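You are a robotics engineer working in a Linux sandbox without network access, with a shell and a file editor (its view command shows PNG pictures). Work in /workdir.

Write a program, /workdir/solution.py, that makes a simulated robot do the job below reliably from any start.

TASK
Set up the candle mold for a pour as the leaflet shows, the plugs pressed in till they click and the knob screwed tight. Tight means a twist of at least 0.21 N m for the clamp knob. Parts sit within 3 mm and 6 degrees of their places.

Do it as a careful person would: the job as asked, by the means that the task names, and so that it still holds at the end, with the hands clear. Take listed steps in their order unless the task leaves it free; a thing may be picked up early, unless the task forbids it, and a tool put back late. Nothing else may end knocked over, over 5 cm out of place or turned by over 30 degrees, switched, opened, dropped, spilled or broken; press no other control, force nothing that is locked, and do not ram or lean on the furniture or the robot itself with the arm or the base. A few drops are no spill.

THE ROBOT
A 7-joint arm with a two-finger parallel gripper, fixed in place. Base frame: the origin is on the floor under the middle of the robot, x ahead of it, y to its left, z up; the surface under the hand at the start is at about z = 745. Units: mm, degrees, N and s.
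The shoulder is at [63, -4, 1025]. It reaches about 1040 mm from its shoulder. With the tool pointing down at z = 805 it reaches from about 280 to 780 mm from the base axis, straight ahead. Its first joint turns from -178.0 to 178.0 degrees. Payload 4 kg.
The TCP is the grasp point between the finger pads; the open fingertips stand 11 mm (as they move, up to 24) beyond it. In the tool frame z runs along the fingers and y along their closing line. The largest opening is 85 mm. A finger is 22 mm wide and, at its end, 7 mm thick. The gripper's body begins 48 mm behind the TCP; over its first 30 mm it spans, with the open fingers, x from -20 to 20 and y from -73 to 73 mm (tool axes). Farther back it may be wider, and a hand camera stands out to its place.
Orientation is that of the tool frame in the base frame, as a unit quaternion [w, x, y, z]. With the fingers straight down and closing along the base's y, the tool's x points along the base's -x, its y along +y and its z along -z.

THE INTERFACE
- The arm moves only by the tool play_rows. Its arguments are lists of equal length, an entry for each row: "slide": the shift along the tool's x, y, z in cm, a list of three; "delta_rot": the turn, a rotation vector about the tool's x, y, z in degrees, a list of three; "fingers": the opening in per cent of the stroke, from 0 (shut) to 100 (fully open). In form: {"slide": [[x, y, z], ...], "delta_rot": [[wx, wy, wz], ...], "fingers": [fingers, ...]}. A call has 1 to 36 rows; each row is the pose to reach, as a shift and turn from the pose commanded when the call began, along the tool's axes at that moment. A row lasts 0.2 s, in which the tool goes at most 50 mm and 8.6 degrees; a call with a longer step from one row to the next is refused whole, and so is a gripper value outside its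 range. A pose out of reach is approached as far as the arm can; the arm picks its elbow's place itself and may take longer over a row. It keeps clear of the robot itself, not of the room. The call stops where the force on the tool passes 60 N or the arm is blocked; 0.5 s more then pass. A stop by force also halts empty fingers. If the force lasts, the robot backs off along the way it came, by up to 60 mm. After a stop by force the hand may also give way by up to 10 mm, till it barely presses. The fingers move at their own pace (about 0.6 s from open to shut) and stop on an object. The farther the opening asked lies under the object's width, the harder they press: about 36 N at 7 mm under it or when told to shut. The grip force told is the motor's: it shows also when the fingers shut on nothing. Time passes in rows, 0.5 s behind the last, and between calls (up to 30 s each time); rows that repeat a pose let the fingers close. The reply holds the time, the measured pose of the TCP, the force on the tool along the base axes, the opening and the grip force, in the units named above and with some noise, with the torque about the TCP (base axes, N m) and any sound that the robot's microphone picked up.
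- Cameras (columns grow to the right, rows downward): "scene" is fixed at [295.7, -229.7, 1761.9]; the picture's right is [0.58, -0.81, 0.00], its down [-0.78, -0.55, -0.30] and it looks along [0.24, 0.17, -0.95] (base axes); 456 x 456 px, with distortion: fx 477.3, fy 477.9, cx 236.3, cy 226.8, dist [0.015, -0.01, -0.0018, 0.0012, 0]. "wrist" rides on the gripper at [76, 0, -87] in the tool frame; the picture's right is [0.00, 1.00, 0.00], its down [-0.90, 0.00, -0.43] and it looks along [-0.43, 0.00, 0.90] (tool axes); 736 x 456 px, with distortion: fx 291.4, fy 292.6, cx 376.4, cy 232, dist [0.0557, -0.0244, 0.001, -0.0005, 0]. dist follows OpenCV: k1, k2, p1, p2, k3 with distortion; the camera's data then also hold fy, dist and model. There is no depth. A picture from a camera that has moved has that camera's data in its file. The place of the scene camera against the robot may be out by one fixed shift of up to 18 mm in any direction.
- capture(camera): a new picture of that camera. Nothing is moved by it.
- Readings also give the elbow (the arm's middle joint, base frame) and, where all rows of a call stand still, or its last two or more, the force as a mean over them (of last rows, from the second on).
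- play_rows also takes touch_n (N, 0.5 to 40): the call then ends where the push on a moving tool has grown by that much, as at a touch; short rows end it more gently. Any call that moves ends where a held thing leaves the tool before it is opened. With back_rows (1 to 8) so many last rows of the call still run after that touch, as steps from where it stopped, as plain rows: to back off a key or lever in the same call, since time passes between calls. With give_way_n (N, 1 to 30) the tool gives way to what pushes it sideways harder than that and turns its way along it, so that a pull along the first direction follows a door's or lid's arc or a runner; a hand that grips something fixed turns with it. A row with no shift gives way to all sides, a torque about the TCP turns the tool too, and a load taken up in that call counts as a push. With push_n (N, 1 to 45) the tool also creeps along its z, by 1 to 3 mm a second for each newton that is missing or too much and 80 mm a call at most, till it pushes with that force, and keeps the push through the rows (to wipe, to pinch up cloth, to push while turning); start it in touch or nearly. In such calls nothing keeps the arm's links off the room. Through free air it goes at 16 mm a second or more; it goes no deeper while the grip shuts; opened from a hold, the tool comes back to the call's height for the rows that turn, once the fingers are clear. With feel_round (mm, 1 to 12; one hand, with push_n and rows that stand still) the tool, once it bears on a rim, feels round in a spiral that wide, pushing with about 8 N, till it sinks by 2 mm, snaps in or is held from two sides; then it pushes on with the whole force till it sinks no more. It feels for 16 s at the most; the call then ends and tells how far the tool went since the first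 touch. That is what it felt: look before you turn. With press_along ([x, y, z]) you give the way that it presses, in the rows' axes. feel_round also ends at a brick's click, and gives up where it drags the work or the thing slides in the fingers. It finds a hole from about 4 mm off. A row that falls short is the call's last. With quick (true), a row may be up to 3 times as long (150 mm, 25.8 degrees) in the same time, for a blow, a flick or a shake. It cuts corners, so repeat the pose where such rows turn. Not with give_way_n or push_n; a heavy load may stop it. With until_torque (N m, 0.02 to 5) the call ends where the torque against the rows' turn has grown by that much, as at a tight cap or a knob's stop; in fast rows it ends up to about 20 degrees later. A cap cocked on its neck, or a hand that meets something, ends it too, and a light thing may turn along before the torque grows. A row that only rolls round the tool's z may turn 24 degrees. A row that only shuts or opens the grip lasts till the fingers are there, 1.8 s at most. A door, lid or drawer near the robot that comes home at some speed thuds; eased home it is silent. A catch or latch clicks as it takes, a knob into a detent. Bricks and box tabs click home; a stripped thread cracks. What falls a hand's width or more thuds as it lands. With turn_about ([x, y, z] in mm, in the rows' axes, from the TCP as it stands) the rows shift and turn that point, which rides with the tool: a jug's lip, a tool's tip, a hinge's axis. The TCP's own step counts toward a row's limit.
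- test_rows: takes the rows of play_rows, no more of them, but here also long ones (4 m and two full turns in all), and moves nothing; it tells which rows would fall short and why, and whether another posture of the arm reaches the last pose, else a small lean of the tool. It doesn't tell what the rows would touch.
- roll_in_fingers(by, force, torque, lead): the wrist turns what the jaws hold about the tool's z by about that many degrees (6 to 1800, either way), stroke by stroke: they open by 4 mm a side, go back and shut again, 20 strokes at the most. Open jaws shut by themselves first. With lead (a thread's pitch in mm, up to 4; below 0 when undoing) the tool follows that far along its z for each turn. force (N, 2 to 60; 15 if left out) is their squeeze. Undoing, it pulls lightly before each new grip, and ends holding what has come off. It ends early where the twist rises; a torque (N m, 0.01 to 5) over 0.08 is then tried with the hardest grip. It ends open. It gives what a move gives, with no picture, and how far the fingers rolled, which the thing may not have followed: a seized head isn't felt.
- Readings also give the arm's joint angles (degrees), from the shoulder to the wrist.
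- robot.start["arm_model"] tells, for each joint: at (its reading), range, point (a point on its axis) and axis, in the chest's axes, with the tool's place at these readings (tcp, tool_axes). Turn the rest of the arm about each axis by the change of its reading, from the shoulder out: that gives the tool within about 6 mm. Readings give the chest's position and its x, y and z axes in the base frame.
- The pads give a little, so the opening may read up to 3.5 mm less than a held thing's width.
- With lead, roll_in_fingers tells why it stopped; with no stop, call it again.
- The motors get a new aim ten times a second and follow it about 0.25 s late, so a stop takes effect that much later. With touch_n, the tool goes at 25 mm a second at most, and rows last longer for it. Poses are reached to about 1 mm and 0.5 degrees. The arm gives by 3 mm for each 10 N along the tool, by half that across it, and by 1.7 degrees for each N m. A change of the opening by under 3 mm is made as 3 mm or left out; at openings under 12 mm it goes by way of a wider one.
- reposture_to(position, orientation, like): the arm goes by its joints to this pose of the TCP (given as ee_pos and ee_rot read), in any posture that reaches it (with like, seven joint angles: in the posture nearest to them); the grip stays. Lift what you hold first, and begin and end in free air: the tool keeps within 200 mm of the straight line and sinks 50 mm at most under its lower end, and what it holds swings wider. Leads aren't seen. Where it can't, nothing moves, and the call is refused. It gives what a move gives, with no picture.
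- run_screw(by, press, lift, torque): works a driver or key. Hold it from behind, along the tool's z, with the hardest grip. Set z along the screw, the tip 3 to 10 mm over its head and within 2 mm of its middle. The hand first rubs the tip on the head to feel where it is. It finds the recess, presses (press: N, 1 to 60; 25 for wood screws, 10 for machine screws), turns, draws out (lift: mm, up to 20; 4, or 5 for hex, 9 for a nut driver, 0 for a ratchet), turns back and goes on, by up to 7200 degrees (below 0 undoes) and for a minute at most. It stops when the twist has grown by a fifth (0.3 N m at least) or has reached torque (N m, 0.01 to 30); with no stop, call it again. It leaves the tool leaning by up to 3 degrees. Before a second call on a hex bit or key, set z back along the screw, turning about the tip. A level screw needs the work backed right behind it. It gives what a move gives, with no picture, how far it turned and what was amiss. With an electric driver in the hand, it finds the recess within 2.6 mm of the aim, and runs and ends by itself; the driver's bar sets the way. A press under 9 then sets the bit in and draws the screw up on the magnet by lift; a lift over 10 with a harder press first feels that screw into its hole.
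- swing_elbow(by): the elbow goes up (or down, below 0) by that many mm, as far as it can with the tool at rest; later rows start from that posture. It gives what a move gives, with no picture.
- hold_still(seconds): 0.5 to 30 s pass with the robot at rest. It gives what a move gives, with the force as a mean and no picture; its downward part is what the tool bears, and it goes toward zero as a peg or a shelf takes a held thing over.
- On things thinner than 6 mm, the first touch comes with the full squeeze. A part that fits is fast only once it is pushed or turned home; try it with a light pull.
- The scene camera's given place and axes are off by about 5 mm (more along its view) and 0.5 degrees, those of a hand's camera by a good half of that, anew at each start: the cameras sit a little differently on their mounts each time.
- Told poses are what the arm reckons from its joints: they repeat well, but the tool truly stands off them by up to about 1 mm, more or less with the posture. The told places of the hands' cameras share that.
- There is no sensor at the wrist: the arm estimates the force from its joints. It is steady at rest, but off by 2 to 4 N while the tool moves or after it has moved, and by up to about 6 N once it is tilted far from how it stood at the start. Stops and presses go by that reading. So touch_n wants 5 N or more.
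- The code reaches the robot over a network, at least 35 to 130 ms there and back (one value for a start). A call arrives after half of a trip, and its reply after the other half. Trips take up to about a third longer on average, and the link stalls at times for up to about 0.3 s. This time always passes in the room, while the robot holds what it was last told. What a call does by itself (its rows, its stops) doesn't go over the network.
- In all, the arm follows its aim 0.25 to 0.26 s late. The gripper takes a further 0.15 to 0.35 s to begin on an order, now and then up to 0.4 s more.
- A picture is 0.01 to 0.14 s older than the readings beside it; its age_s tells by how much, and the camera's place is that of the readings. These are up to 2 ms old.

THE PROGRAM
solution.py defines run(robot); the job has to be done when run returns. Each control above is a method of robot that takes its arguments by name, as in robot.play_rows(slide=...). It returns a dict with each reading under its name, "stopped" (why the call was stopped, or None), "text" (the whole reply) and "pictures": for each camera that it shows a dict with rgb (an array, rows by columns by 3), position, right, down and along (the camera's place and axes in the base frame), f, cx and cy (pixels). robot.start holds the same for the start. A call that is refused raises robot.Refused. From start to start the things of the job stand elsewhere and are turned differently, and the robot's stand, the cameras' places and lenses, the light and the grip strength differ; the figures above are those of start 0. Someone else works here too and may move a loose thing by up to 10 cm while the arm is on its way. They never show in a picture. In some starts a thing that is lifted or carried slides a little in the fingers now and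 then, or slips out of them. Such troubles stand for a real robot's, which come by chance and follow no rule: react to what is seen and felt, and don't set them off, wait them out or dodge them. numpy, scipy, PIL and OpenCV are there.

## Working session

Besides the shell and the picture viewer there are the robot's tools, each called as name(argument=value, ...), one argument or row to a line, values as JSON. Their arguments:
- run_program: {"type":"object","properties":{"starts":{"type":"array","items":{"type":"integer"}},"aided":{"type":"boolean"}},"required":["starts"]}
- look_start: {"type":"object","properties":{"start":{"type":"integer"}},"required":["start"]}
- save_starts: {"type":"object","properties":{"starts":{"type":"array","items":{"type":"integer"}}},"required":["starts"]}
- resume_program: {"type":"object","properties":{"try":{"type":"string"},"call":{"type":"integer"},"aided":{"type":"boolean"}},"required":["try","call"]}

Start 0 reads:
time: 0.0
ee_pos: [444.3, 305.8, 1077.7]
ee_rot: [0.0, 0.0, 1.0, 0.0]
wrist_force: [0.0, 0.0, 0.0]
moment: [0.0, 0.0, 0.0]
gripper_width: 85.3
grip_force: 0.1
joint angles: [34.5, 25.2, -6.4, 68.4, 2.7, 86.5, 139.5]
elbow: [210.0, 97.0, 1406.1]
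chest position: [-0.0, 0.1, 1024.8]
chest axes: [[1.0, 0.0, 0.0], [0.0, 1.0, 0.0], [0.0, 0.0, 1.0]]
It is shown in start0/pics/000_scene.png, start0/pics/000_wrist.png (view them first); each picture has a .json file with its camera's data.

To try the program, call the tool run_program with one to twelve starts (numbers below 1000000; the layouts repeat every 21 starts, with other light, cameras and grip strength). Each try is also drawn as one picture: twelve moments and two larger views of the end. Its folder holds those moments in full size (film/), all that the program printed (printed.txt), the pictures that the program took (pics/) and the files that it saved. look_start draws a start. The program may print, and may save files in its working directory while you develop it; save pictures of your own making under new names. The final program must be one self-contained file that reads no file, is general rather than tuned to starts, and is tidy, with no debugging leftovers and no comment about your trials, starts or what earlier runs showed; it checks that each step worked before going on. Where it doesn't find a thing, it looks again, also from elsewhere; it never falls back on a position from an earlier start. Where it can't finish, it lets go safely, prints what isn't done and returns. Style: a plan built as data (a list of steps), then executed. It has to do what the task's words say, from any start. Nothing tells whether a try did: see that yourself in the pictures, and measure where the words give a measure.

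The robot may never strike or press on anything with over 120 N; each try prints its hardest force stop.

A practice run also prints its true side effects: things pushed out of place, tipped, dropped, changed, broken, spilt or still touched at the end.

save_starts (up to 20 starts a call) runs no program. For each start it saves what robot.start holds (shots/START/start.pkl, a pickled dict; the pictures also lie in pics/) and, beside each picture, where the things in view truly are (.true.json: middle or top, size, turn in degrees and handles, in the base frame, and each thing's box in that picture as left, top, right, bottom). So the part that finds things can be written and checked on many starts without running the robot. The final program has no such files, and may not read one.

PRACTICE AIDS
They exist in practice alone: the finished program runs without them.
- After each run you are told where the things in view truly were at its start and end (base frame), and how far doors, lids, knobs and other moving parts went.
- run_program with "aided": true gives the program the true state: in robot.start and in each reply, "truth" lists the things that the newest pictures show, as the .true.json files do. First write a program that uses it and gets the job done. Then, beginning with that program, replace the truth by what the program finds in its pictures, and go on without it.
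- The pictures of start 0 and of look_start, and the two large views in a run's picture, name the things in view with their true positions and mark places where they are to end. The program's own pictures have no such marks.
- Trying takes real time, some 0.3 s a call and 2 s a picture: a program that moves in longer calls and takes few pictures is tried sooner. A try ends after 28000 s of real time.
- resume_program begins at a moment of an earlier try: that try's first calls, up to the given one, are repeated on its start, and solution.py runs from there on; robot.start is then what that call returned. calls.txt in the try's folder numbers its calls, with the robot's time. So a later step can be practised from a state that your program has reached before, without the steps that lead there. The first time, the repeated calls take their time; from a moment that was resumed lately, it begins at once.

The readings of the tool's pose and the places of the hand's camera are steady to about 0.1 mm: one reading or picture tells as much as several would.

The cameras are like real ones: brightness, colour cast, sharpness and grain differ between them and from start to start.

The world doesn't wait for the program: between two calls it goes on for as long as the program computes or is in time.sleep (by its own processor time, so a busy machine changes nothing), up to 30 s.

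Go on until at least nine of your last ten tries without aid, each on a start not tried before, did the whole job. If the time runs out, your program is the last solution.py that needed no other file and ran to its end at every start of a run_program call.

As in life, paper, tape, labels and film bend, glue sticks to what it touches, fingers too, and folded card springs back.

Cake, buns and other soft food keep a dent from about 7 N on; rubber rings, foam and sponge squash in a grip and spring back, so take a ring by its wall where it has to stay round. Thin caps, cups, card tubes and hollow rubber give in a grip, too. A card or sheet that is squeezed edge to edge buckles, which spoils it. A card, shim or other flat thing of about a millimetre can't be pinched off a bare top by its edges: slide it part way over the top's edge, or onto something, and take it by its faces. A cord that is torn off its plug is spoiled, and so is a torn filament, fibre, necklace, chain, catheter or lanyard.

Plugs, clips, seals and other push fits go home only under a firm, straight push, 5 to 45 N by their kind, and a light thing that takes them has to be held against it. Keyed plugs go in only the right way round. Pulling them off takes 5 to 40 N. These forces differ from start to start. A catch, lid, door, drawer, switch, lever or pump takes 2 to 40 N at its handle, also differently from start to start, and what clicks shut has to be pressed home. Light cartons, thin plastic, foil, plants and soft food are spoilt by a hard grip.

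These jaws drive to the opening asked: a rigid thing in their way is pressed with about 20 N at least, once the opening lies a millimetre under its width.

```bash
cd /workdir && ls -laR . | head -50 && cat start0/pics/*.json
```

```text
.:
total 16
drwxr-xr-x  4 agent agent 4096 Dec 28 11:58 .
drwxr-xr-x 22 root  root  4096 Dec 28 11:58 ..
drwxr-xr-x  2 agent agent 4096 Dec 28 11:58 pics
drwxr-xr-x  3 agent agent 4096 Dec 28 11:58 start0

./pics:
total 8
drwxr-xr-x 2 agent agent 4096 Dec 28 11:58 .
drwxr-xr-x 4 agent agent 4096 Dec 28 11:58 ..

./start0:
total 12
drwxr-xr-x 3 agent agent 4096 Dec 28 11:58 .
drwxr-xr-x 4 agent agent 4096 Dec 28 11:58 ..
drwxr-xr-x 2 agent agent 4096 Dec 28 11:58 pics

./start0/pics:
total 788
drwxr-xr-x 2 agent agent   4096 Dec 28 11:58 .
drwxr-xr-x 3 agent agent   4096 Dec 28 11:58 ..
-rw-r--r-- 1 agent agent    273 Jan  1  1970 000_scene.json
-rw-r--r-- 1 agent agent 305921 Jan  1  1970 000_scene.png
-rw-r--r-- 1 agent agent    272 Jan  1  1970 000_wrist.json
-rw-r--r-- 1 agent agent 482198 Jan  1  1970 000_wrist.png
{"position": [295.7, -229.7, 1761.9], "right": [0.5799, -0.8147, 0.0], "down": [-0.7779, -0.5537, -0.2972], "along": [0.2421, 0.1723, -0.9548], "f": 477.3, "cx": 236.3, "cy": 226.8, "fy": 477.9, "dist": [0.015, -0.01, -0.0018, 0.0012, 0], "model": "radial", "age_s": 0.029}{"position": [367.5, 305.2, 1163.9], "right": [-0.0004, 1.0, 0.0015], "down": [0.9024, -0.0003, 0.4307], "along": [0.4307, 0.0015, -0.9024], "f": 291.4, "cx": 376.4, "cy": 232.0, "fy": 292.6, "dist": [0.0557, -0.0244, 0.001, -0.0005, 0], "model": "radial", "age_s": 0.023}
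```

View /workdir/start0/pics/000_scene.png

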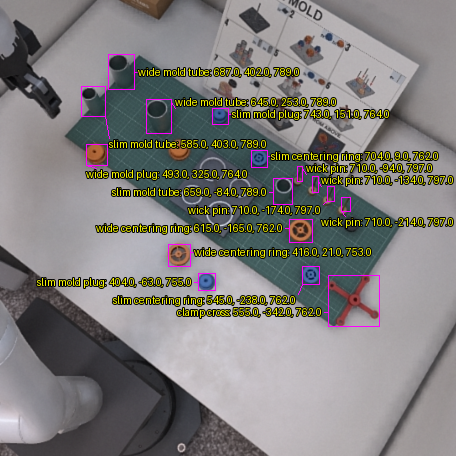

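View /workdir/start0/pics/000_wrist.png

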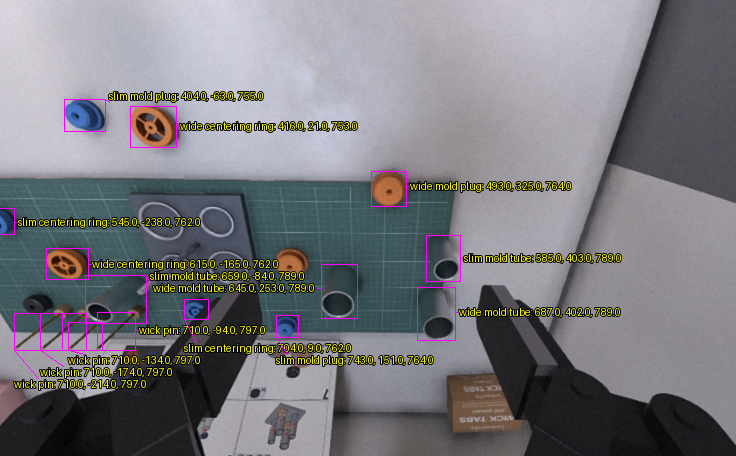

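save_starts(
  starts=[0,1,2,3,4,5,6,7,8,9,10,11,12,13,14,15,16,17,18,19],
)

```text
shots/0: start.pkl, pics/000_scene.true.json, pics/000_wrist.true.json
shots/1: start.pkl, pics/000_scene.true.json, pics/000_wrist.true.json
shots/2: start.pkl, pics/000_scene.true.json, pics/000_wrist.true.json
shots/3: start.pkl, pics/000_scene.true.json, pics/000_wrist.true.json
shots/4: start.pkl, pics/000_scene.true.json, pics/000_wrist.true.json
shots/5: start.pkl, pics/000_scene.true.json, pics/000_wrist.true.json
shots/6: start.pkl, pics/000_scene.true.json, pics/000_wrist.true.json
shots/7: start.pkl, pics/000_scene.true.json, pics/000_wrist.true.json
shots/8: start.pkl, pics/000_scene.true.json, pics/000_wrist.true.json
shots/9: start.pkl, pics/000_scene.true.json, pics/000_wrist.true.json
shots/10: start.pkl, pics/000_scene.true.json, pics/000_wrist.true.json
shots/11: start.pkl, pics/000_scene.true.json, pics/000_wrist.true.json
shots/12: start.pkl, pics/000_scene.true.json, pics/000_wrist.true.json
shots/13: start.pkl, pics/000_scene.true.json, pics/000_wrist.true.json
shots/14: start.pkl, pics/000_scene.true.json, pics/000_wrist.true.json
shots/15: start.pkl, pics/000_scene.true.json, pics/000_wrist.true.json
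shots/16: start.pkl, pics/000_scene.true.json, pics/000_wrist.true.json
shots/17: start.pkl, pics/000_scene.true.json, pics/000_wrist.true.json
shots/18: start.pkl, pics/000_scene.true.json, pics/000_wrist.true.json
shots/19: start.pkl, pics/000_scene.true.json, pics/000_wrist.true.json
```

```bash
cd /workdir && ls -R shots | head -30; cat shots/0/pics/*.true.json 2>/dev/null | head -100; nproc; free -g; python3 -c "import cv2, scipy, numpy; print(cv2.__version__, scipy.__version__, numpy.__version__)"; pip list 2>/dev/null
```

```text
shots:
0
1
10
11
12
13
14
15
16
17
18
19
2
3
4
5
6
7
8
9

shots/0:
pics
start.pkl

shots/0/pics:
000_scene.json
000_scene.png
000_scene.true.json
{"time_s": 0.0, "things": [{"name": "wick pin", "centre": [710.0, -94.0, 797.0], "size": [4.0, 4.0, 87.0], "yaw": -90.0, "tilt": 2, "foot_top_z": [754.0, 841.0], "box": [297, 166, 302, 181]}, {"name": "wide mold tube", "centre": [645.0, 253.0, 789.0], "size": [47.0, 47.0, 70.0], "yaw": -125.0, "tilt": 0, "foot_top_z": [754.0, 824.0], "box": [146, 99, 171, 133]}, {"name": "wide centering ring", "centre": [416.0, 21.0, 753.0], "size": [49.0, 49.0, 16.0], "yaw": 139.0, "tilt": 0, "foot_top_z": [745.0, 761.0], "box": [168, 244, 190, 266]}, {"name": "wick pin", "centre": [710.0, -134.0, 797.0], "size": [4.0, 4.0, 87.0], "yaw": -90.0, "tilt": 2, "foot_top_z": [754.0, 841.0], "box": [312, 176, 318, 192]}, {"name": "slim mold tube", "centre": [659.0, -84.0, 789.0], "size": [35.0, 35.0, 70.0], "yaw": -56.0, "tilt": 0, "foot_top_z": [754.0, 824.0], "box": [273, 178, 292, 204]}, {"name": "slim centering ring", "centre": [704.0, 9.0, 762.0], "size": [37.0, 37.0, 16.0], "yaw": -37.0, "tilt": 0, "foot_top_z": [754.0, 770.0], "box": [251, 150, 267, 167]}, {"name": "wick pin", "centre": [710.0, -174.0, 797.0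], "size": [4.0, 4.0, 87.0], "yaw": -90.0, "tilt": 2, "foot_top_z": [754.0, 841.0], "box": [327, 186, 334, 201]}, {"name": "slim mold tube", "centre": [585.0, 403.0, 789.0], "size": [35.0, 35.0, 70.0], "yaw": 145.0, "tilt": 0, "foot_top_z": [754.0, 824.0], "box": [81, 86, 105, 116]}, {"name": "slim centering ring", "centre": [545.0, -238.0, 762.0], "size": [37.0, 37.0, 16.0], "yaw": 177.0, "tilt": 0, "foot_top_z": [754.0, 770.0], "box": [302, 266, 319, 284]}, {"name": "wick pin", "centre": [710.0, -214.0, 797.0], "size": [4.0, 4.0, 87.0], "yaw": -90.0, "tilt": 2, "foot_top_z": [754.0, 841.0], "box": [341, 197, 350, 211]}, {"name": "wide mold tube", "centre": [687.0, 402.0, 789.0], "size": [47.0, 47.0, 70.0], "yaw": -164.0, "tilt": 0, "foot_top_z": [754.0, 824.0], "box": [108, 54, 134, 89]}, {"name": "wide centering ring", "centre": [615.0, -165.0, 762.0], "size": [49.0, 49.0, 16.0], "yaw": -90.0, "tilt": 0, "foot_top_z": [754.0, 770.0], "box": [289, 219, 312, 242]}, {"name": "clamp cross", "centre": [555.0, -342.0, 762.0], "size": [95.0, 95.0, 16.0], "yaw": -42.0, "tilt": 8, "foot_top_z": [744.0, 779.0], "box": [328, 275, 379, 326]}, {"name": "wide mold plug", "centre": [493.0, 325.0, 764.0], "size": [50.0, 50.0, 20.0], "yaw": -75.0, "tilt": 0, "foot_top_z": [754.0, 774.0], "box": [86, 144, 107, 165]}, {"name": "slim mold plug", "centre": [404.0, -63.0, 755.0], "size": [38.0, 38.0, 20.0], "yaw": -119.0, "tilt": 0, "foot_top_z": [745.0, 765.0], "box": [198, 273, 215, 290]}, {"name": "slim mold plug", "centre": [743.0, 151.0, 764.0], "size": [38.0, 38.0, 20.0], "yaw": -79.0, "tilt": 0, "foot_top_z": [754.0, 774.0], "box": [212, 108, 228, 124]}]}{"time_s": 0.0, "things": [{"name": "wick pin", "centre": [710.0, -94.0, 797.0], "size": [4.0, 4.0, 87.0], "yaw": -90.0, "tilt": 2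, "foot_top_z": [754.0, 841.0], "box": [97, 312, 135, 350]}, {"name": "wide mold tube", "centre": [645.0, 253.0, 789.0], "size": [47.0, 47.0, 70.0], "yaw": -125.0, "tilt": 0, "foot_top_z": [754.0, 824.0], "box": [321, 264, 357, 318]}, {"name": "wide centering ring", "centre": [416.0, 21.0, 753.0], "size": [49.0, 49.0, 16.0], "yaw": 139.0, "tilt": 0, "foot_top_z": [745.0, 761.0], "box": [130, 106, 176, 147]}, {"name": "wick pin", "centre": [710.0, -134.0, 797.0], "size": [4.0, 4.0, 87.0], "yaw": -90.0, "tilt": 2, "foot_top_z": [754.0, 841.0], "box": [68, 322, 102, 350]}, {"name": "slim mold tube", "centre": [659.0, -84.0, 789.0], "size": [35.0, 35.0, 70.0], "yaw": -56.0, "tilt": 0, "foot_top_z": [754.0, 824.0], "box": [85, 275, 146, 323]}, {"name": "slim centering ring", "centre": [704.0, 9.0, 762.0], "size": [37.0, 37.0, 16.0], "yaw": -37.0, "tilt": 0, "foot_top_z": [754.0, 770.0], "box": [184, 299, 208, 319]}, {"name": "wick pin", "centre": [710.0, -174.0, 797.0], "size": [4.0, 4.0, 87.0], "yaw": -90.0, "tilt": 2, "foot_top_z": [754.0, 841.0], "box": [40, 313, 86, 350]}, {"name": "slim mold tube", "centre": [585.0, 403.0, 789.0], "size": [35.0, 35.0, 70.0], "yaw": 145.0, "tilt": 0, "foot_top_z": [754.0, 824.0], "box": [426, 235, 460, 281]}, {"name": "slim centering ring", "centre": [545.0, -238.0, 762.0], "size": [37.0, 37.0, 16.0], "yaw": 177.0, "tilt": 0, "foot_top_z": [754.0, 770.0], "box": [-13, 208, 14, 234]}, {"name": "wick pin", "centre": [710.0, -214.0, 797.0], "size": [4.0, 4.0, 87.0], "yaw": -90.0, "tilt": 2, "foot_top_z": [754.0, 841.0], "box": [14, 313, 62, 350]}, {"name": "wide mold tube", "centre": [687.0, 402.0, 789.0], "size": [47.0, 47.0, 70.0], "yaw": -164.0, "tilt": 0, "foot_top_z": [754.0, 824.0], "box": [417, 287, 455, 340]}, {"name": "wide centering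 ring", "centre": [615.0, -165.0, 762.0], "size": [49.0, 49.0, 16.0], "yaw": -90.0, "tilt": 0, "foot_top_z": [754.0, 770.0], "box": [46, 248, 88, 279]}, {"name": "clamp cross", "centre": [555.0, -342.0, 762.0], "size": [95.0, 95.0, 16.0], "yaw": -42.0, "tilt": 8, "foot_top_z": [744.0, 779.0]}, {"name": "wide mold plug", "centre": [493.0, 325.0, 764.0], "size": [50.0, 50.0, 20.0], "yaw": -75.0, "tilt": 0, "foot_top_z": [754.0, 774.0], "box": [371, 171, 406, 206]}, {"name": "slim mold plug", "centre": [404.0, -63.0, 755.0], "size": [38.0, 38.0, 20.0], "yaw": -119.0, "tilt": 0, "foot_top_z": [745.0, 765.0], "box": [64, 99, 105, 131]}, {"name": "slim mold plug", "centre": [743.0, 151.0, 764.0], "size": [38.0, 38.0, 20.0], "yaw": -79.0, "tilt": 0, "foot_top_z": [754.0, 774.0], "box": [276, 315, 298, 337]}]}2
               total        used        free      shared  buff/cache   available
Mem:               3           0           3           0           0           3
Swap:              0           0           0
4.12.0 1.16.1 2.3.5
```

```bash
cd /workdir && mkdir -p w && cat > w/a.py <<'E'
import pickle, json, cv2, numpy as np
s=pickle.load(open('shots/0/start.pkl','rb'))
for k,v in s.items():
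    if k=='pictures':
        for c,p in v.items(): print(c,{a:(b if a!='rgb' else b.shape) for a,b in p.items()})
    else: print(k,v)
im=cv2.imread('shots/0/pics/000_scene.png')
cv2.imwrite('w/s0.png',cv2.resize(im,None,fx=2.5,fy=2.5,interpolation=cv2.INTER_CUBIC))
im=cv2.imread('shots/0/pics/000_wrist.png')
cv2.imwrite('w/w0.png',cv2.resize(im,None,fx=2,fy=2,interpolation=cv2.INTER_CUBIC))
E
python3 w/a.py; which gcc g++ cc; python3 -V; python3 -c "import torch" ; python3 -c "import sklearn"; python3 -c "import matplotlib"; python3 -c "import numba"
```

```text
stopped None
text time: 0.0
ee_pos: [444.3, 305.8, 1077.7]
ee_rot: [0.0, 0.0, 1.0, 0.0]
wrist_force: [0.0, 0.0, 0.0]
moment: [0.0, 0.0, 0.0]
gripper_width: 85.3
grip_force: 0.1
joint angles: [34.5, 25.2, -6.4, 68.4, 2.7, 86.5, 139.5]
elbow: [210.0, 97.0, 1406.1]
chest position: [-0.0, 0.1, 1024.8]
chest axes: [[1.0, 0.0, 0.0], [0.0, 1.0, 0.0], [0.0, 0.0, 1.0]]
time 0.0
ee_pos [444.3, 305.8, 1077.7]
ee_rot [0.0, 0.0, 1.0, 0.0]
wrist_force [0.0, 0.0, 0.0]
moment [0.0, 0.0, 0.0]
gripper_width 85.3
grip_force 0.1
joint angles [34.5, 25.2, -6.4, 68.4, 2.7, 86.5, 139.5]
elbow [210.0, 97.0, 1406.1]
chest position [-0.0, 0.1, 1024.8]
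chest axes [[1.0, 0.0, 0.0], [0.0, 1.0, 0.0], [0.0, 0.0, 1.0]]
scene {'position': array([ 295.7, -229.7, 1761.9]), 'right': array([ 0.5799, -0.8147,  0.    ]), 'down': array([-0.7779, -0.5537, -0.2972]), 'along': array([ 0.2421,  0.1723, -0.9548]), 'f': 477.3, 'cx': 236.3, 'cy': 226.8, 'fy': 477.9, 'dist': array([ 0.015 , -0.01  , -0.0018,  0.0012,  0.    ]), 'model': 'radial', 'age_s': 0.029, 'rgb': (456, 456, 3)}
wrist {'position': array([ 367.5,  305.2, 1163.9]), 'right': array([-4.0e-04,  1.0e+00,  1.5e-03]), 'down': array([ 9.024e-01, -3.000e-04,  4.307e-01]), 'along': array([ 0.4307,  0.0015, -0.9024]), 'f': 291.4, 'cx': 376.4, 'cy': 232.0, 'fy': 292.6, 'dist': array([ 0.0557, -0.0244,  0.001 , -0.0005,  0.    ]), 'model': 'radial', 'age_s': 0.023, 'rgb': (456, 736, 3)}
arm_model {'at': [34.53, 25.17, -6.44, 68.45, 2.71, 86.49, 139.48], 'range': [[-175.0, 175.0], [-126.0, 126.0], [-175.0, 175.0], [2.0, 145.0], [-175.0, 175.0], [-117.0, 117.0], [-175.0, 175.0]], 'point': [[60.0, 0.0, -128.4], [63.0, -4.4, 0.0], [140.4, 41.0, 190.4], [210.0, 96.6, 381.1], [364.0, 236.7, 368.8], [444.2, 305.5, 362.4], [444.2, 305.8, 194.9]], 'axis': [[0.0, 0.0, 1.0], [-0.5668, 0.8238, 0.0], [-0.3504, -0.2411, -0.905], [-0.6469, 0.7611, 0.0477], [-0.7587, -0.6486, 0.0606], [-0.6498, 0.7601, 0.0005], [-0.0002, -0.0009, 1.0]], 'slides': [False, False, False, False, False, False, False], 'tcp': [444.2, 305.9, 52.9], 'tool_axes': [[-1.0, -0.0001, -0.0002], [-0.0001, 1.0, 0.0009], [0.0002, 0.0009, -1.0]]}
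Python 3.13.15which: no gcc in (/usr/local/sbin:/usr/local/bin:/usr/sbin:/usr/bin:/sbin:/bin)
which: no g++ in (/usr/local/sbin:/usr/local/bin:/usr/sbin:/usr/bin:/sbin:/bin)
which: no cc in (/usr/local/sbin:/usr/local/bin:/usr/sbin:/usr/bin:/sbin:/bin)
Traceback (most recent call last):
  File "<string>", line 1, in <module>
    import torch
ModuleNotFoundError: No module named 'torch'
Traceback (most recent call last):
  File "<string>", line 1, in <module>
    import sklearn
ModuleNotFoundError: No module named 'sklearn'
Traceback (most recent call last):
  File "<string>", line 1, in <module>
    import matplotlib
ModuleNotFoundError: No module named 'matplotlib'
Traceback (most recent call last):
  File "<string>", line 1, in <module>
    import numba
ModuleNotFoundError: No module named 'numba'
```

View /workdir/w/s0.png

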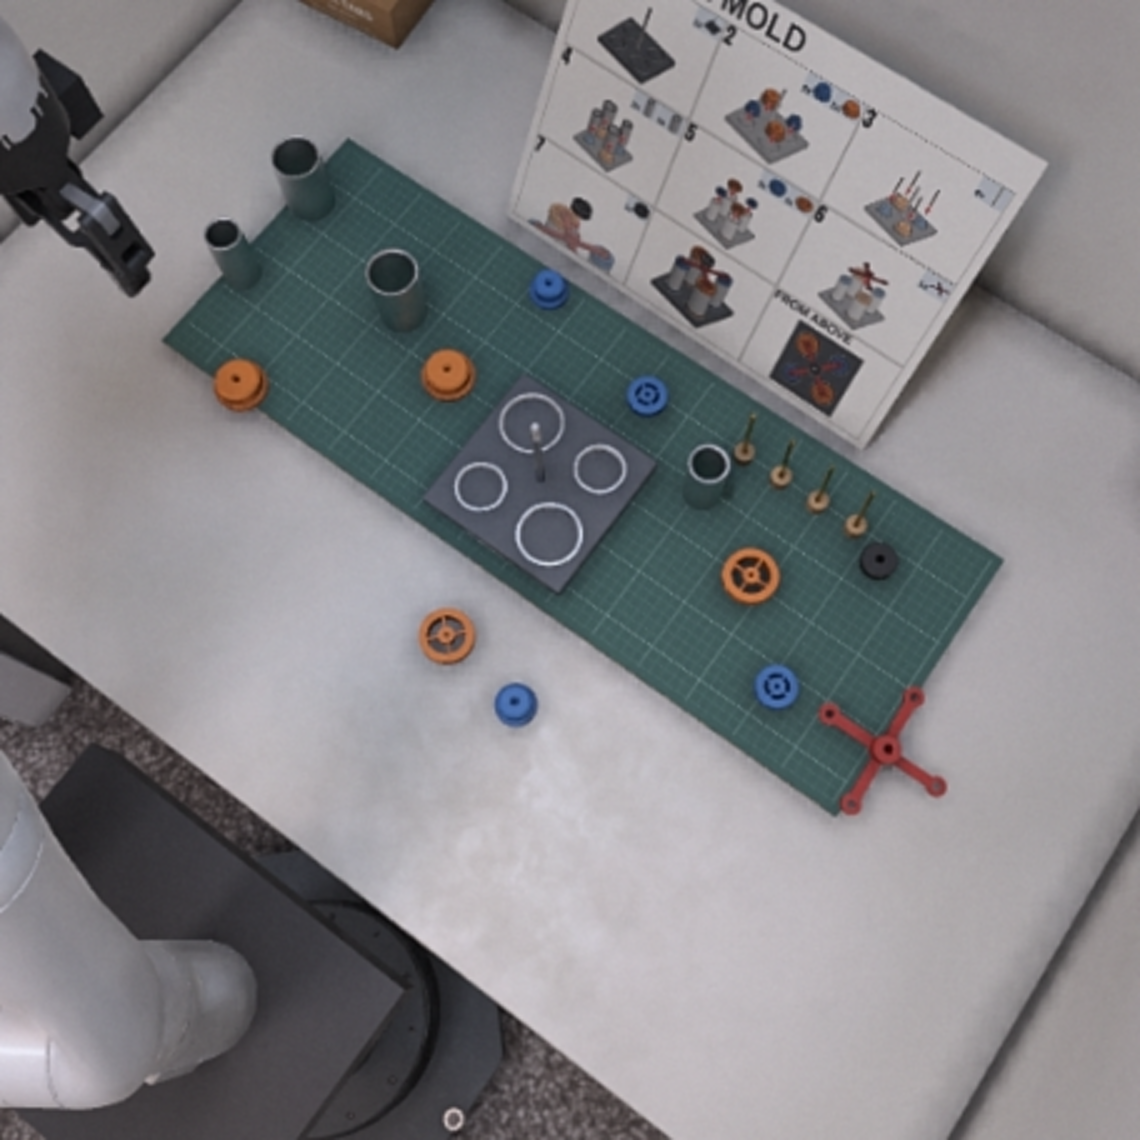

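View /workdir/w/w0.png

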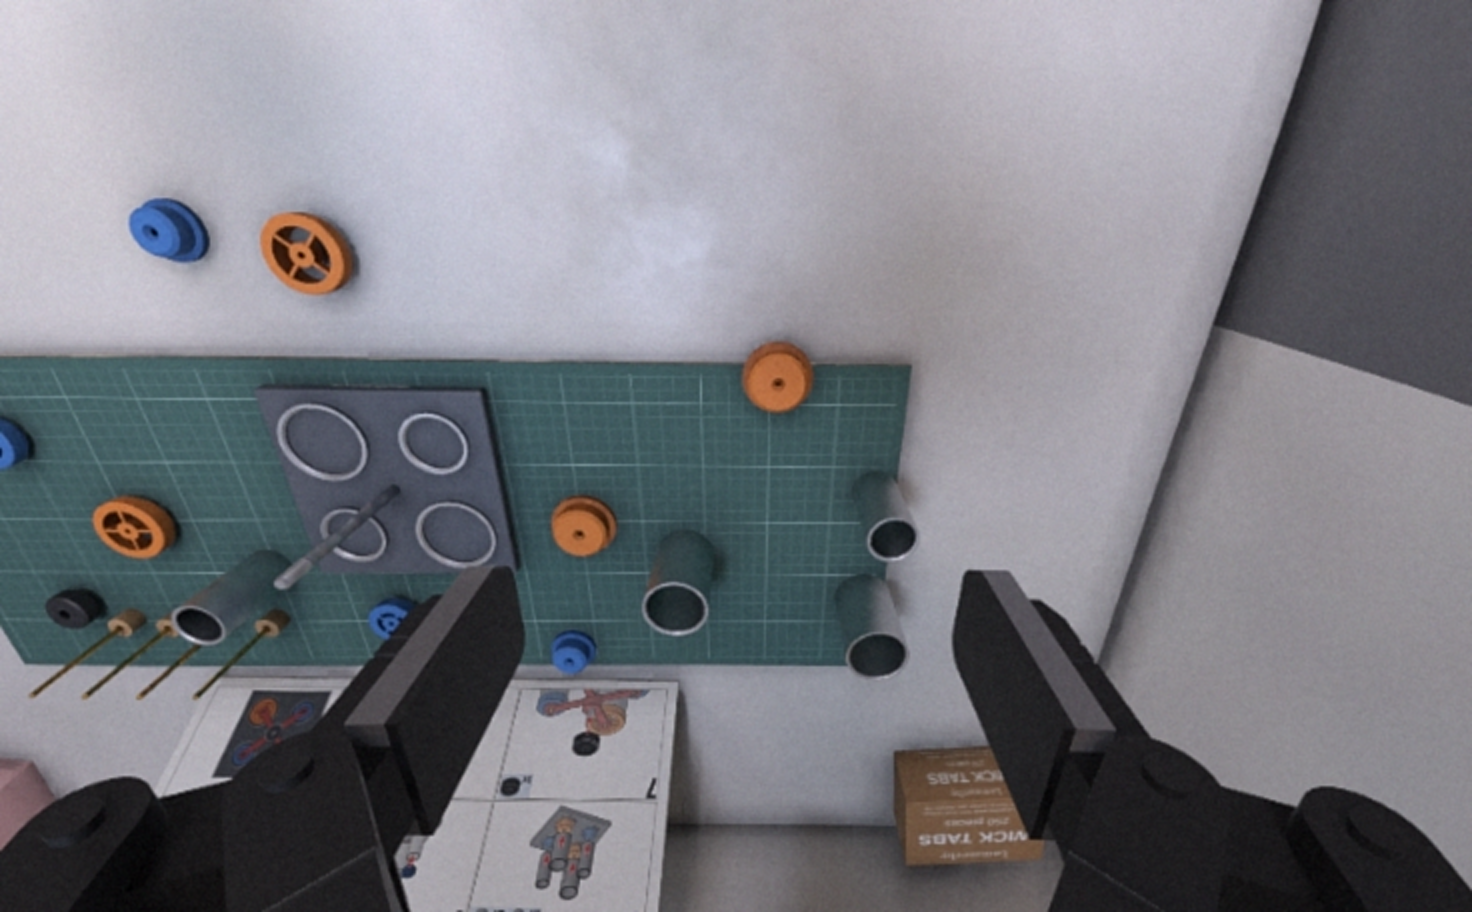

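```bash
cd /workdir && cat > w/a.py <<'E'
import pickle, json, cv2, numpy as np
for g in range(0,20,6):
    ims=[cv2.resize(cv2.imread(f'shots/{i}/pics/000_scene.png'),None,fx=1.35,fy=1.35,interpolation=cv2.INTER_CUBIC) for i in range(g,min(g+6,20))]
    while len(ims)<6: ims.append(ims[0]*0)
    cv2.imwrite(f'w/m{g}.png',np.vstack([np.hstack(ims[:3]),np.hstack(ims[3:])]))
for i in range(20):
    s=pickle.load(open(f'shots/{i}/start.pkl','rb'))
    print(i,s['ee_pos'],s['ee_rot'],s['joint angles'],s['chest position'],s['pictures']['scene']['position'],s['pictures']['scene']['rgb'].shape,s['pictures']['scene']['f'],s['pictures']['wrist']['rgb'].shape,s['pictures']['wrist']['f'])
E
python3 w/a.py
```

```text
0 [444.3, 305.8, 1077.7] [0.0, 0.0, 1.0, 0.0] [34.5, 25.2, -6.4, 68.4, 2.7, 86.5, 139.5] [-0.0, 0.1, 1024.8] [ 295.7 -229.7 1761.9] (456, 456, 3) 477.3 (456, 736, 3) 291.4
1 [490.8, -101.1, 1065.5] [0.0, 0.001, 1.0, 0.0] [7.2, 19.2, 29.7, 81.5, -9.5, 81.8, -157.6] [-0.0, 0.1, 1024.8] [ 172.7  498.4 1644. ] (456, 456, 3) 389.8 (456, 736, 3) 291.4
2 [434.3, -11.4, 1052.5] [0.002, 0.001, 1.0, 0.001] [120.6, -41.6, 78.7, 96.5, 40.7, 92.4, 136.6] [0.0, -0.0, 1024.7] [ 108.7  614.6 1624.8] (456, 456, 3) 399.6 (456, 736, 3) 291.4
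3 [548.0, 19.8, 997.6] [0.0, 0.001, 1.0, 0.0] [-34.3, 46.7, -75.7, 79.3, 44.9, 87.2, 141.7] [0.1, -0.0, 1024.7] [ 280.7  494.6 1645.1] (456, 456, 3) 433.8 (456, 736, 3) 291.4
4 [455.7, 3.4, 1034.9] [0.002, 0.001, 1.0, 0.0] [126.3, -43.6, 82.6, 95.5, 43.2, 91.0, 134.6] [0.1, -0.1, 1024.7] [ 170.4  475.2 1571.7] (456, 456, 3) 408.0 (456, 736, 3) 291.4
5 [360.8, 288.9, 1051.6] [0.0, 0.0, 1.0, 0.0] [39.0, 15.5, -6.2, 87.3, 1.7, 77.3, 134.7] [0.0, -0.2, 1024.7] [ 372.2  336.4 1797.6] (456, 456, 3) 389.7 (456, 736, 3) 291.4
6 [467.4, -0.9, 1007.9] [0.0, 0.001, 1.0, 0.0] [-47.2, 36.5, -78.6, 93.7, 36.2, 80.3, 144.1] [0.0, -0.0, 1024.7] [ 384.8   80.1 1809.4] (456, 456, 3) 473.5 (456, 736, 3) 291.4
7 [419.3, 99.1, 1102.2] [0.0, 0.0, 1.0, 0.0] [-37.6, 23.5, -78.1, 85.7, 22.9, 89.2, 140.2] [-0.2, -0.0, 1024.8] [ 174.5 -358.8 1638.1] (456, 456, 3) 520.2 (456, 736, 3) 291.4
8 [413.9, -200.3, 1085.3] [0.0, 0.0, 1.0, 0.0] [-0.8, 14.3, 38.2, 85.3, -8.8, 83.4, -140.8] [-0.1, 0.1, 1024.7] [ 311.   244.1 1817.6] (456, 456, 3) 435.0 (456, 736, 3) 291.4
9 [429.2, 3.0, 1092.5] [0.0, 0.001, 1.0, -0.001] [120.7, -35.4, 80.0, 91.1, 35.0, 94.9, 140.5] [0.2, 0.2, 1024.9] [ 351.6  314.8 1801. ] (456, 456, 3) 415.9 (456, 736, 3) 291.4
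10 [505.7, 197.8, 992.9] [0.0, 0.001, 1.0, 0.0] [0.3, 32.1, -39.5, 80.4, 20.5, 74.7, 139.0] [0.1, 0.1, 1024.8] [ 306.6  -43.2 1781.6] (456, 456, 3) 493.1 (456, 736, 3) 291.4
11 [472.0, -3.0, 1022.4] [0.0, 0.0, 1.0, 0.0] [-47.7, 40.0, -84.6, 91.0, 39.9, 85.8, 141.2] [0.1, -0.1, 1024.9] [ 186.8  589.6 1633. ] (456, 456, 3) 416.7 (456, 736, 3) 291.4
12 [541.1, 52.0, 995.4] [0.001, 0.0, 1.0, 0.0] [-24.5, 36.0, -54.0, 80.8, 29.2, 77.7, 149.6] [0.1, 0.2, 1024.9] [ 409.   490.2 1291.6] (456, 456, 3) 224.7 (456, 736, 3) 291.4
13 [317.3, 301.9, 1098.5] [0.0, 0.0, 1.0, 0.0] [50.0, 11.4, 0.7, 83.9, -0.1, 84.7, 130.8] [-0.1, 0.1, 1025.0] [  33.5  687.4 1457.4] (456, 456, 3) 414.1 (456, 736, 3) 291.4
14 [438.0, -139.7, 1047.0] [0.0, 0.0, 1.0, 0.0] [3.6, 14.2, 31.2, 91.6, -7.6, 76.3, -151.4] [0.1, 0.1, 1024.8] [ 280.   655.6 1617.2] (456, 456, 3) 420.2 (456, 736, 3) 291.4
15 [318.4, -331.8, 1067.5] [0.0, 0.0, 1.0, 0.0] [-52.1, 15.2, 0.2, 84.6, -0.1, 80.2, -127.7] [0.1, -0.2, 1024.9] [ 176.5   63.2 1807.7] (456, 456, 3) 478.7 (456, 736, 3) 291.4
16 [426.7, -170.2, 1069.0] [0.0, 0.001, 1.0, 0.0] [-1.5, 13.6, 30.6, 88.1, -7.0, 80.1, -147.5] [-0.0, -0.2, 1024.9] [ 377.6  646.7 1643. ] (456, 456, 3) 477.1 (456, 736, 3) 291.4
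17 [417.2, 311.1, 1033.3] [0.0, 0.0, 1.0, 0.0] [35.3, 23.8, -8.7, 78.9, 3.6, 77.5, 136.0] [-0.2, -0.0, 1024.9] [ 312.4 -228.  1789.1] (456, 456, 3) 454.7 (456, 736, 3) 291.4
18 [450.2, 22.3, 1091.6] [0.0, 0.001, 1.0, 0.0] [-47.1, 35.6, -90.7, 84.4, 35.8, 94.9, 139.7] [-0.0, -0.1, 1024.8] [ 218.1  596.4 1632.5] (456, 456, 3) 405.0 (456, 736, 3) 291.4
19 [325.7, 323.7, 1090.1] [-0.001, 0.001, 1.0, -0.001] [50.2, 14.7, -0.3, 81.1, 0.0, 84.3, 129.4] [0.0, 0.0, 1024.8] [ 130.2 -245.4 1651.9] (456, 456, 3) 492.8 (456, 736, 3) 291.4
```

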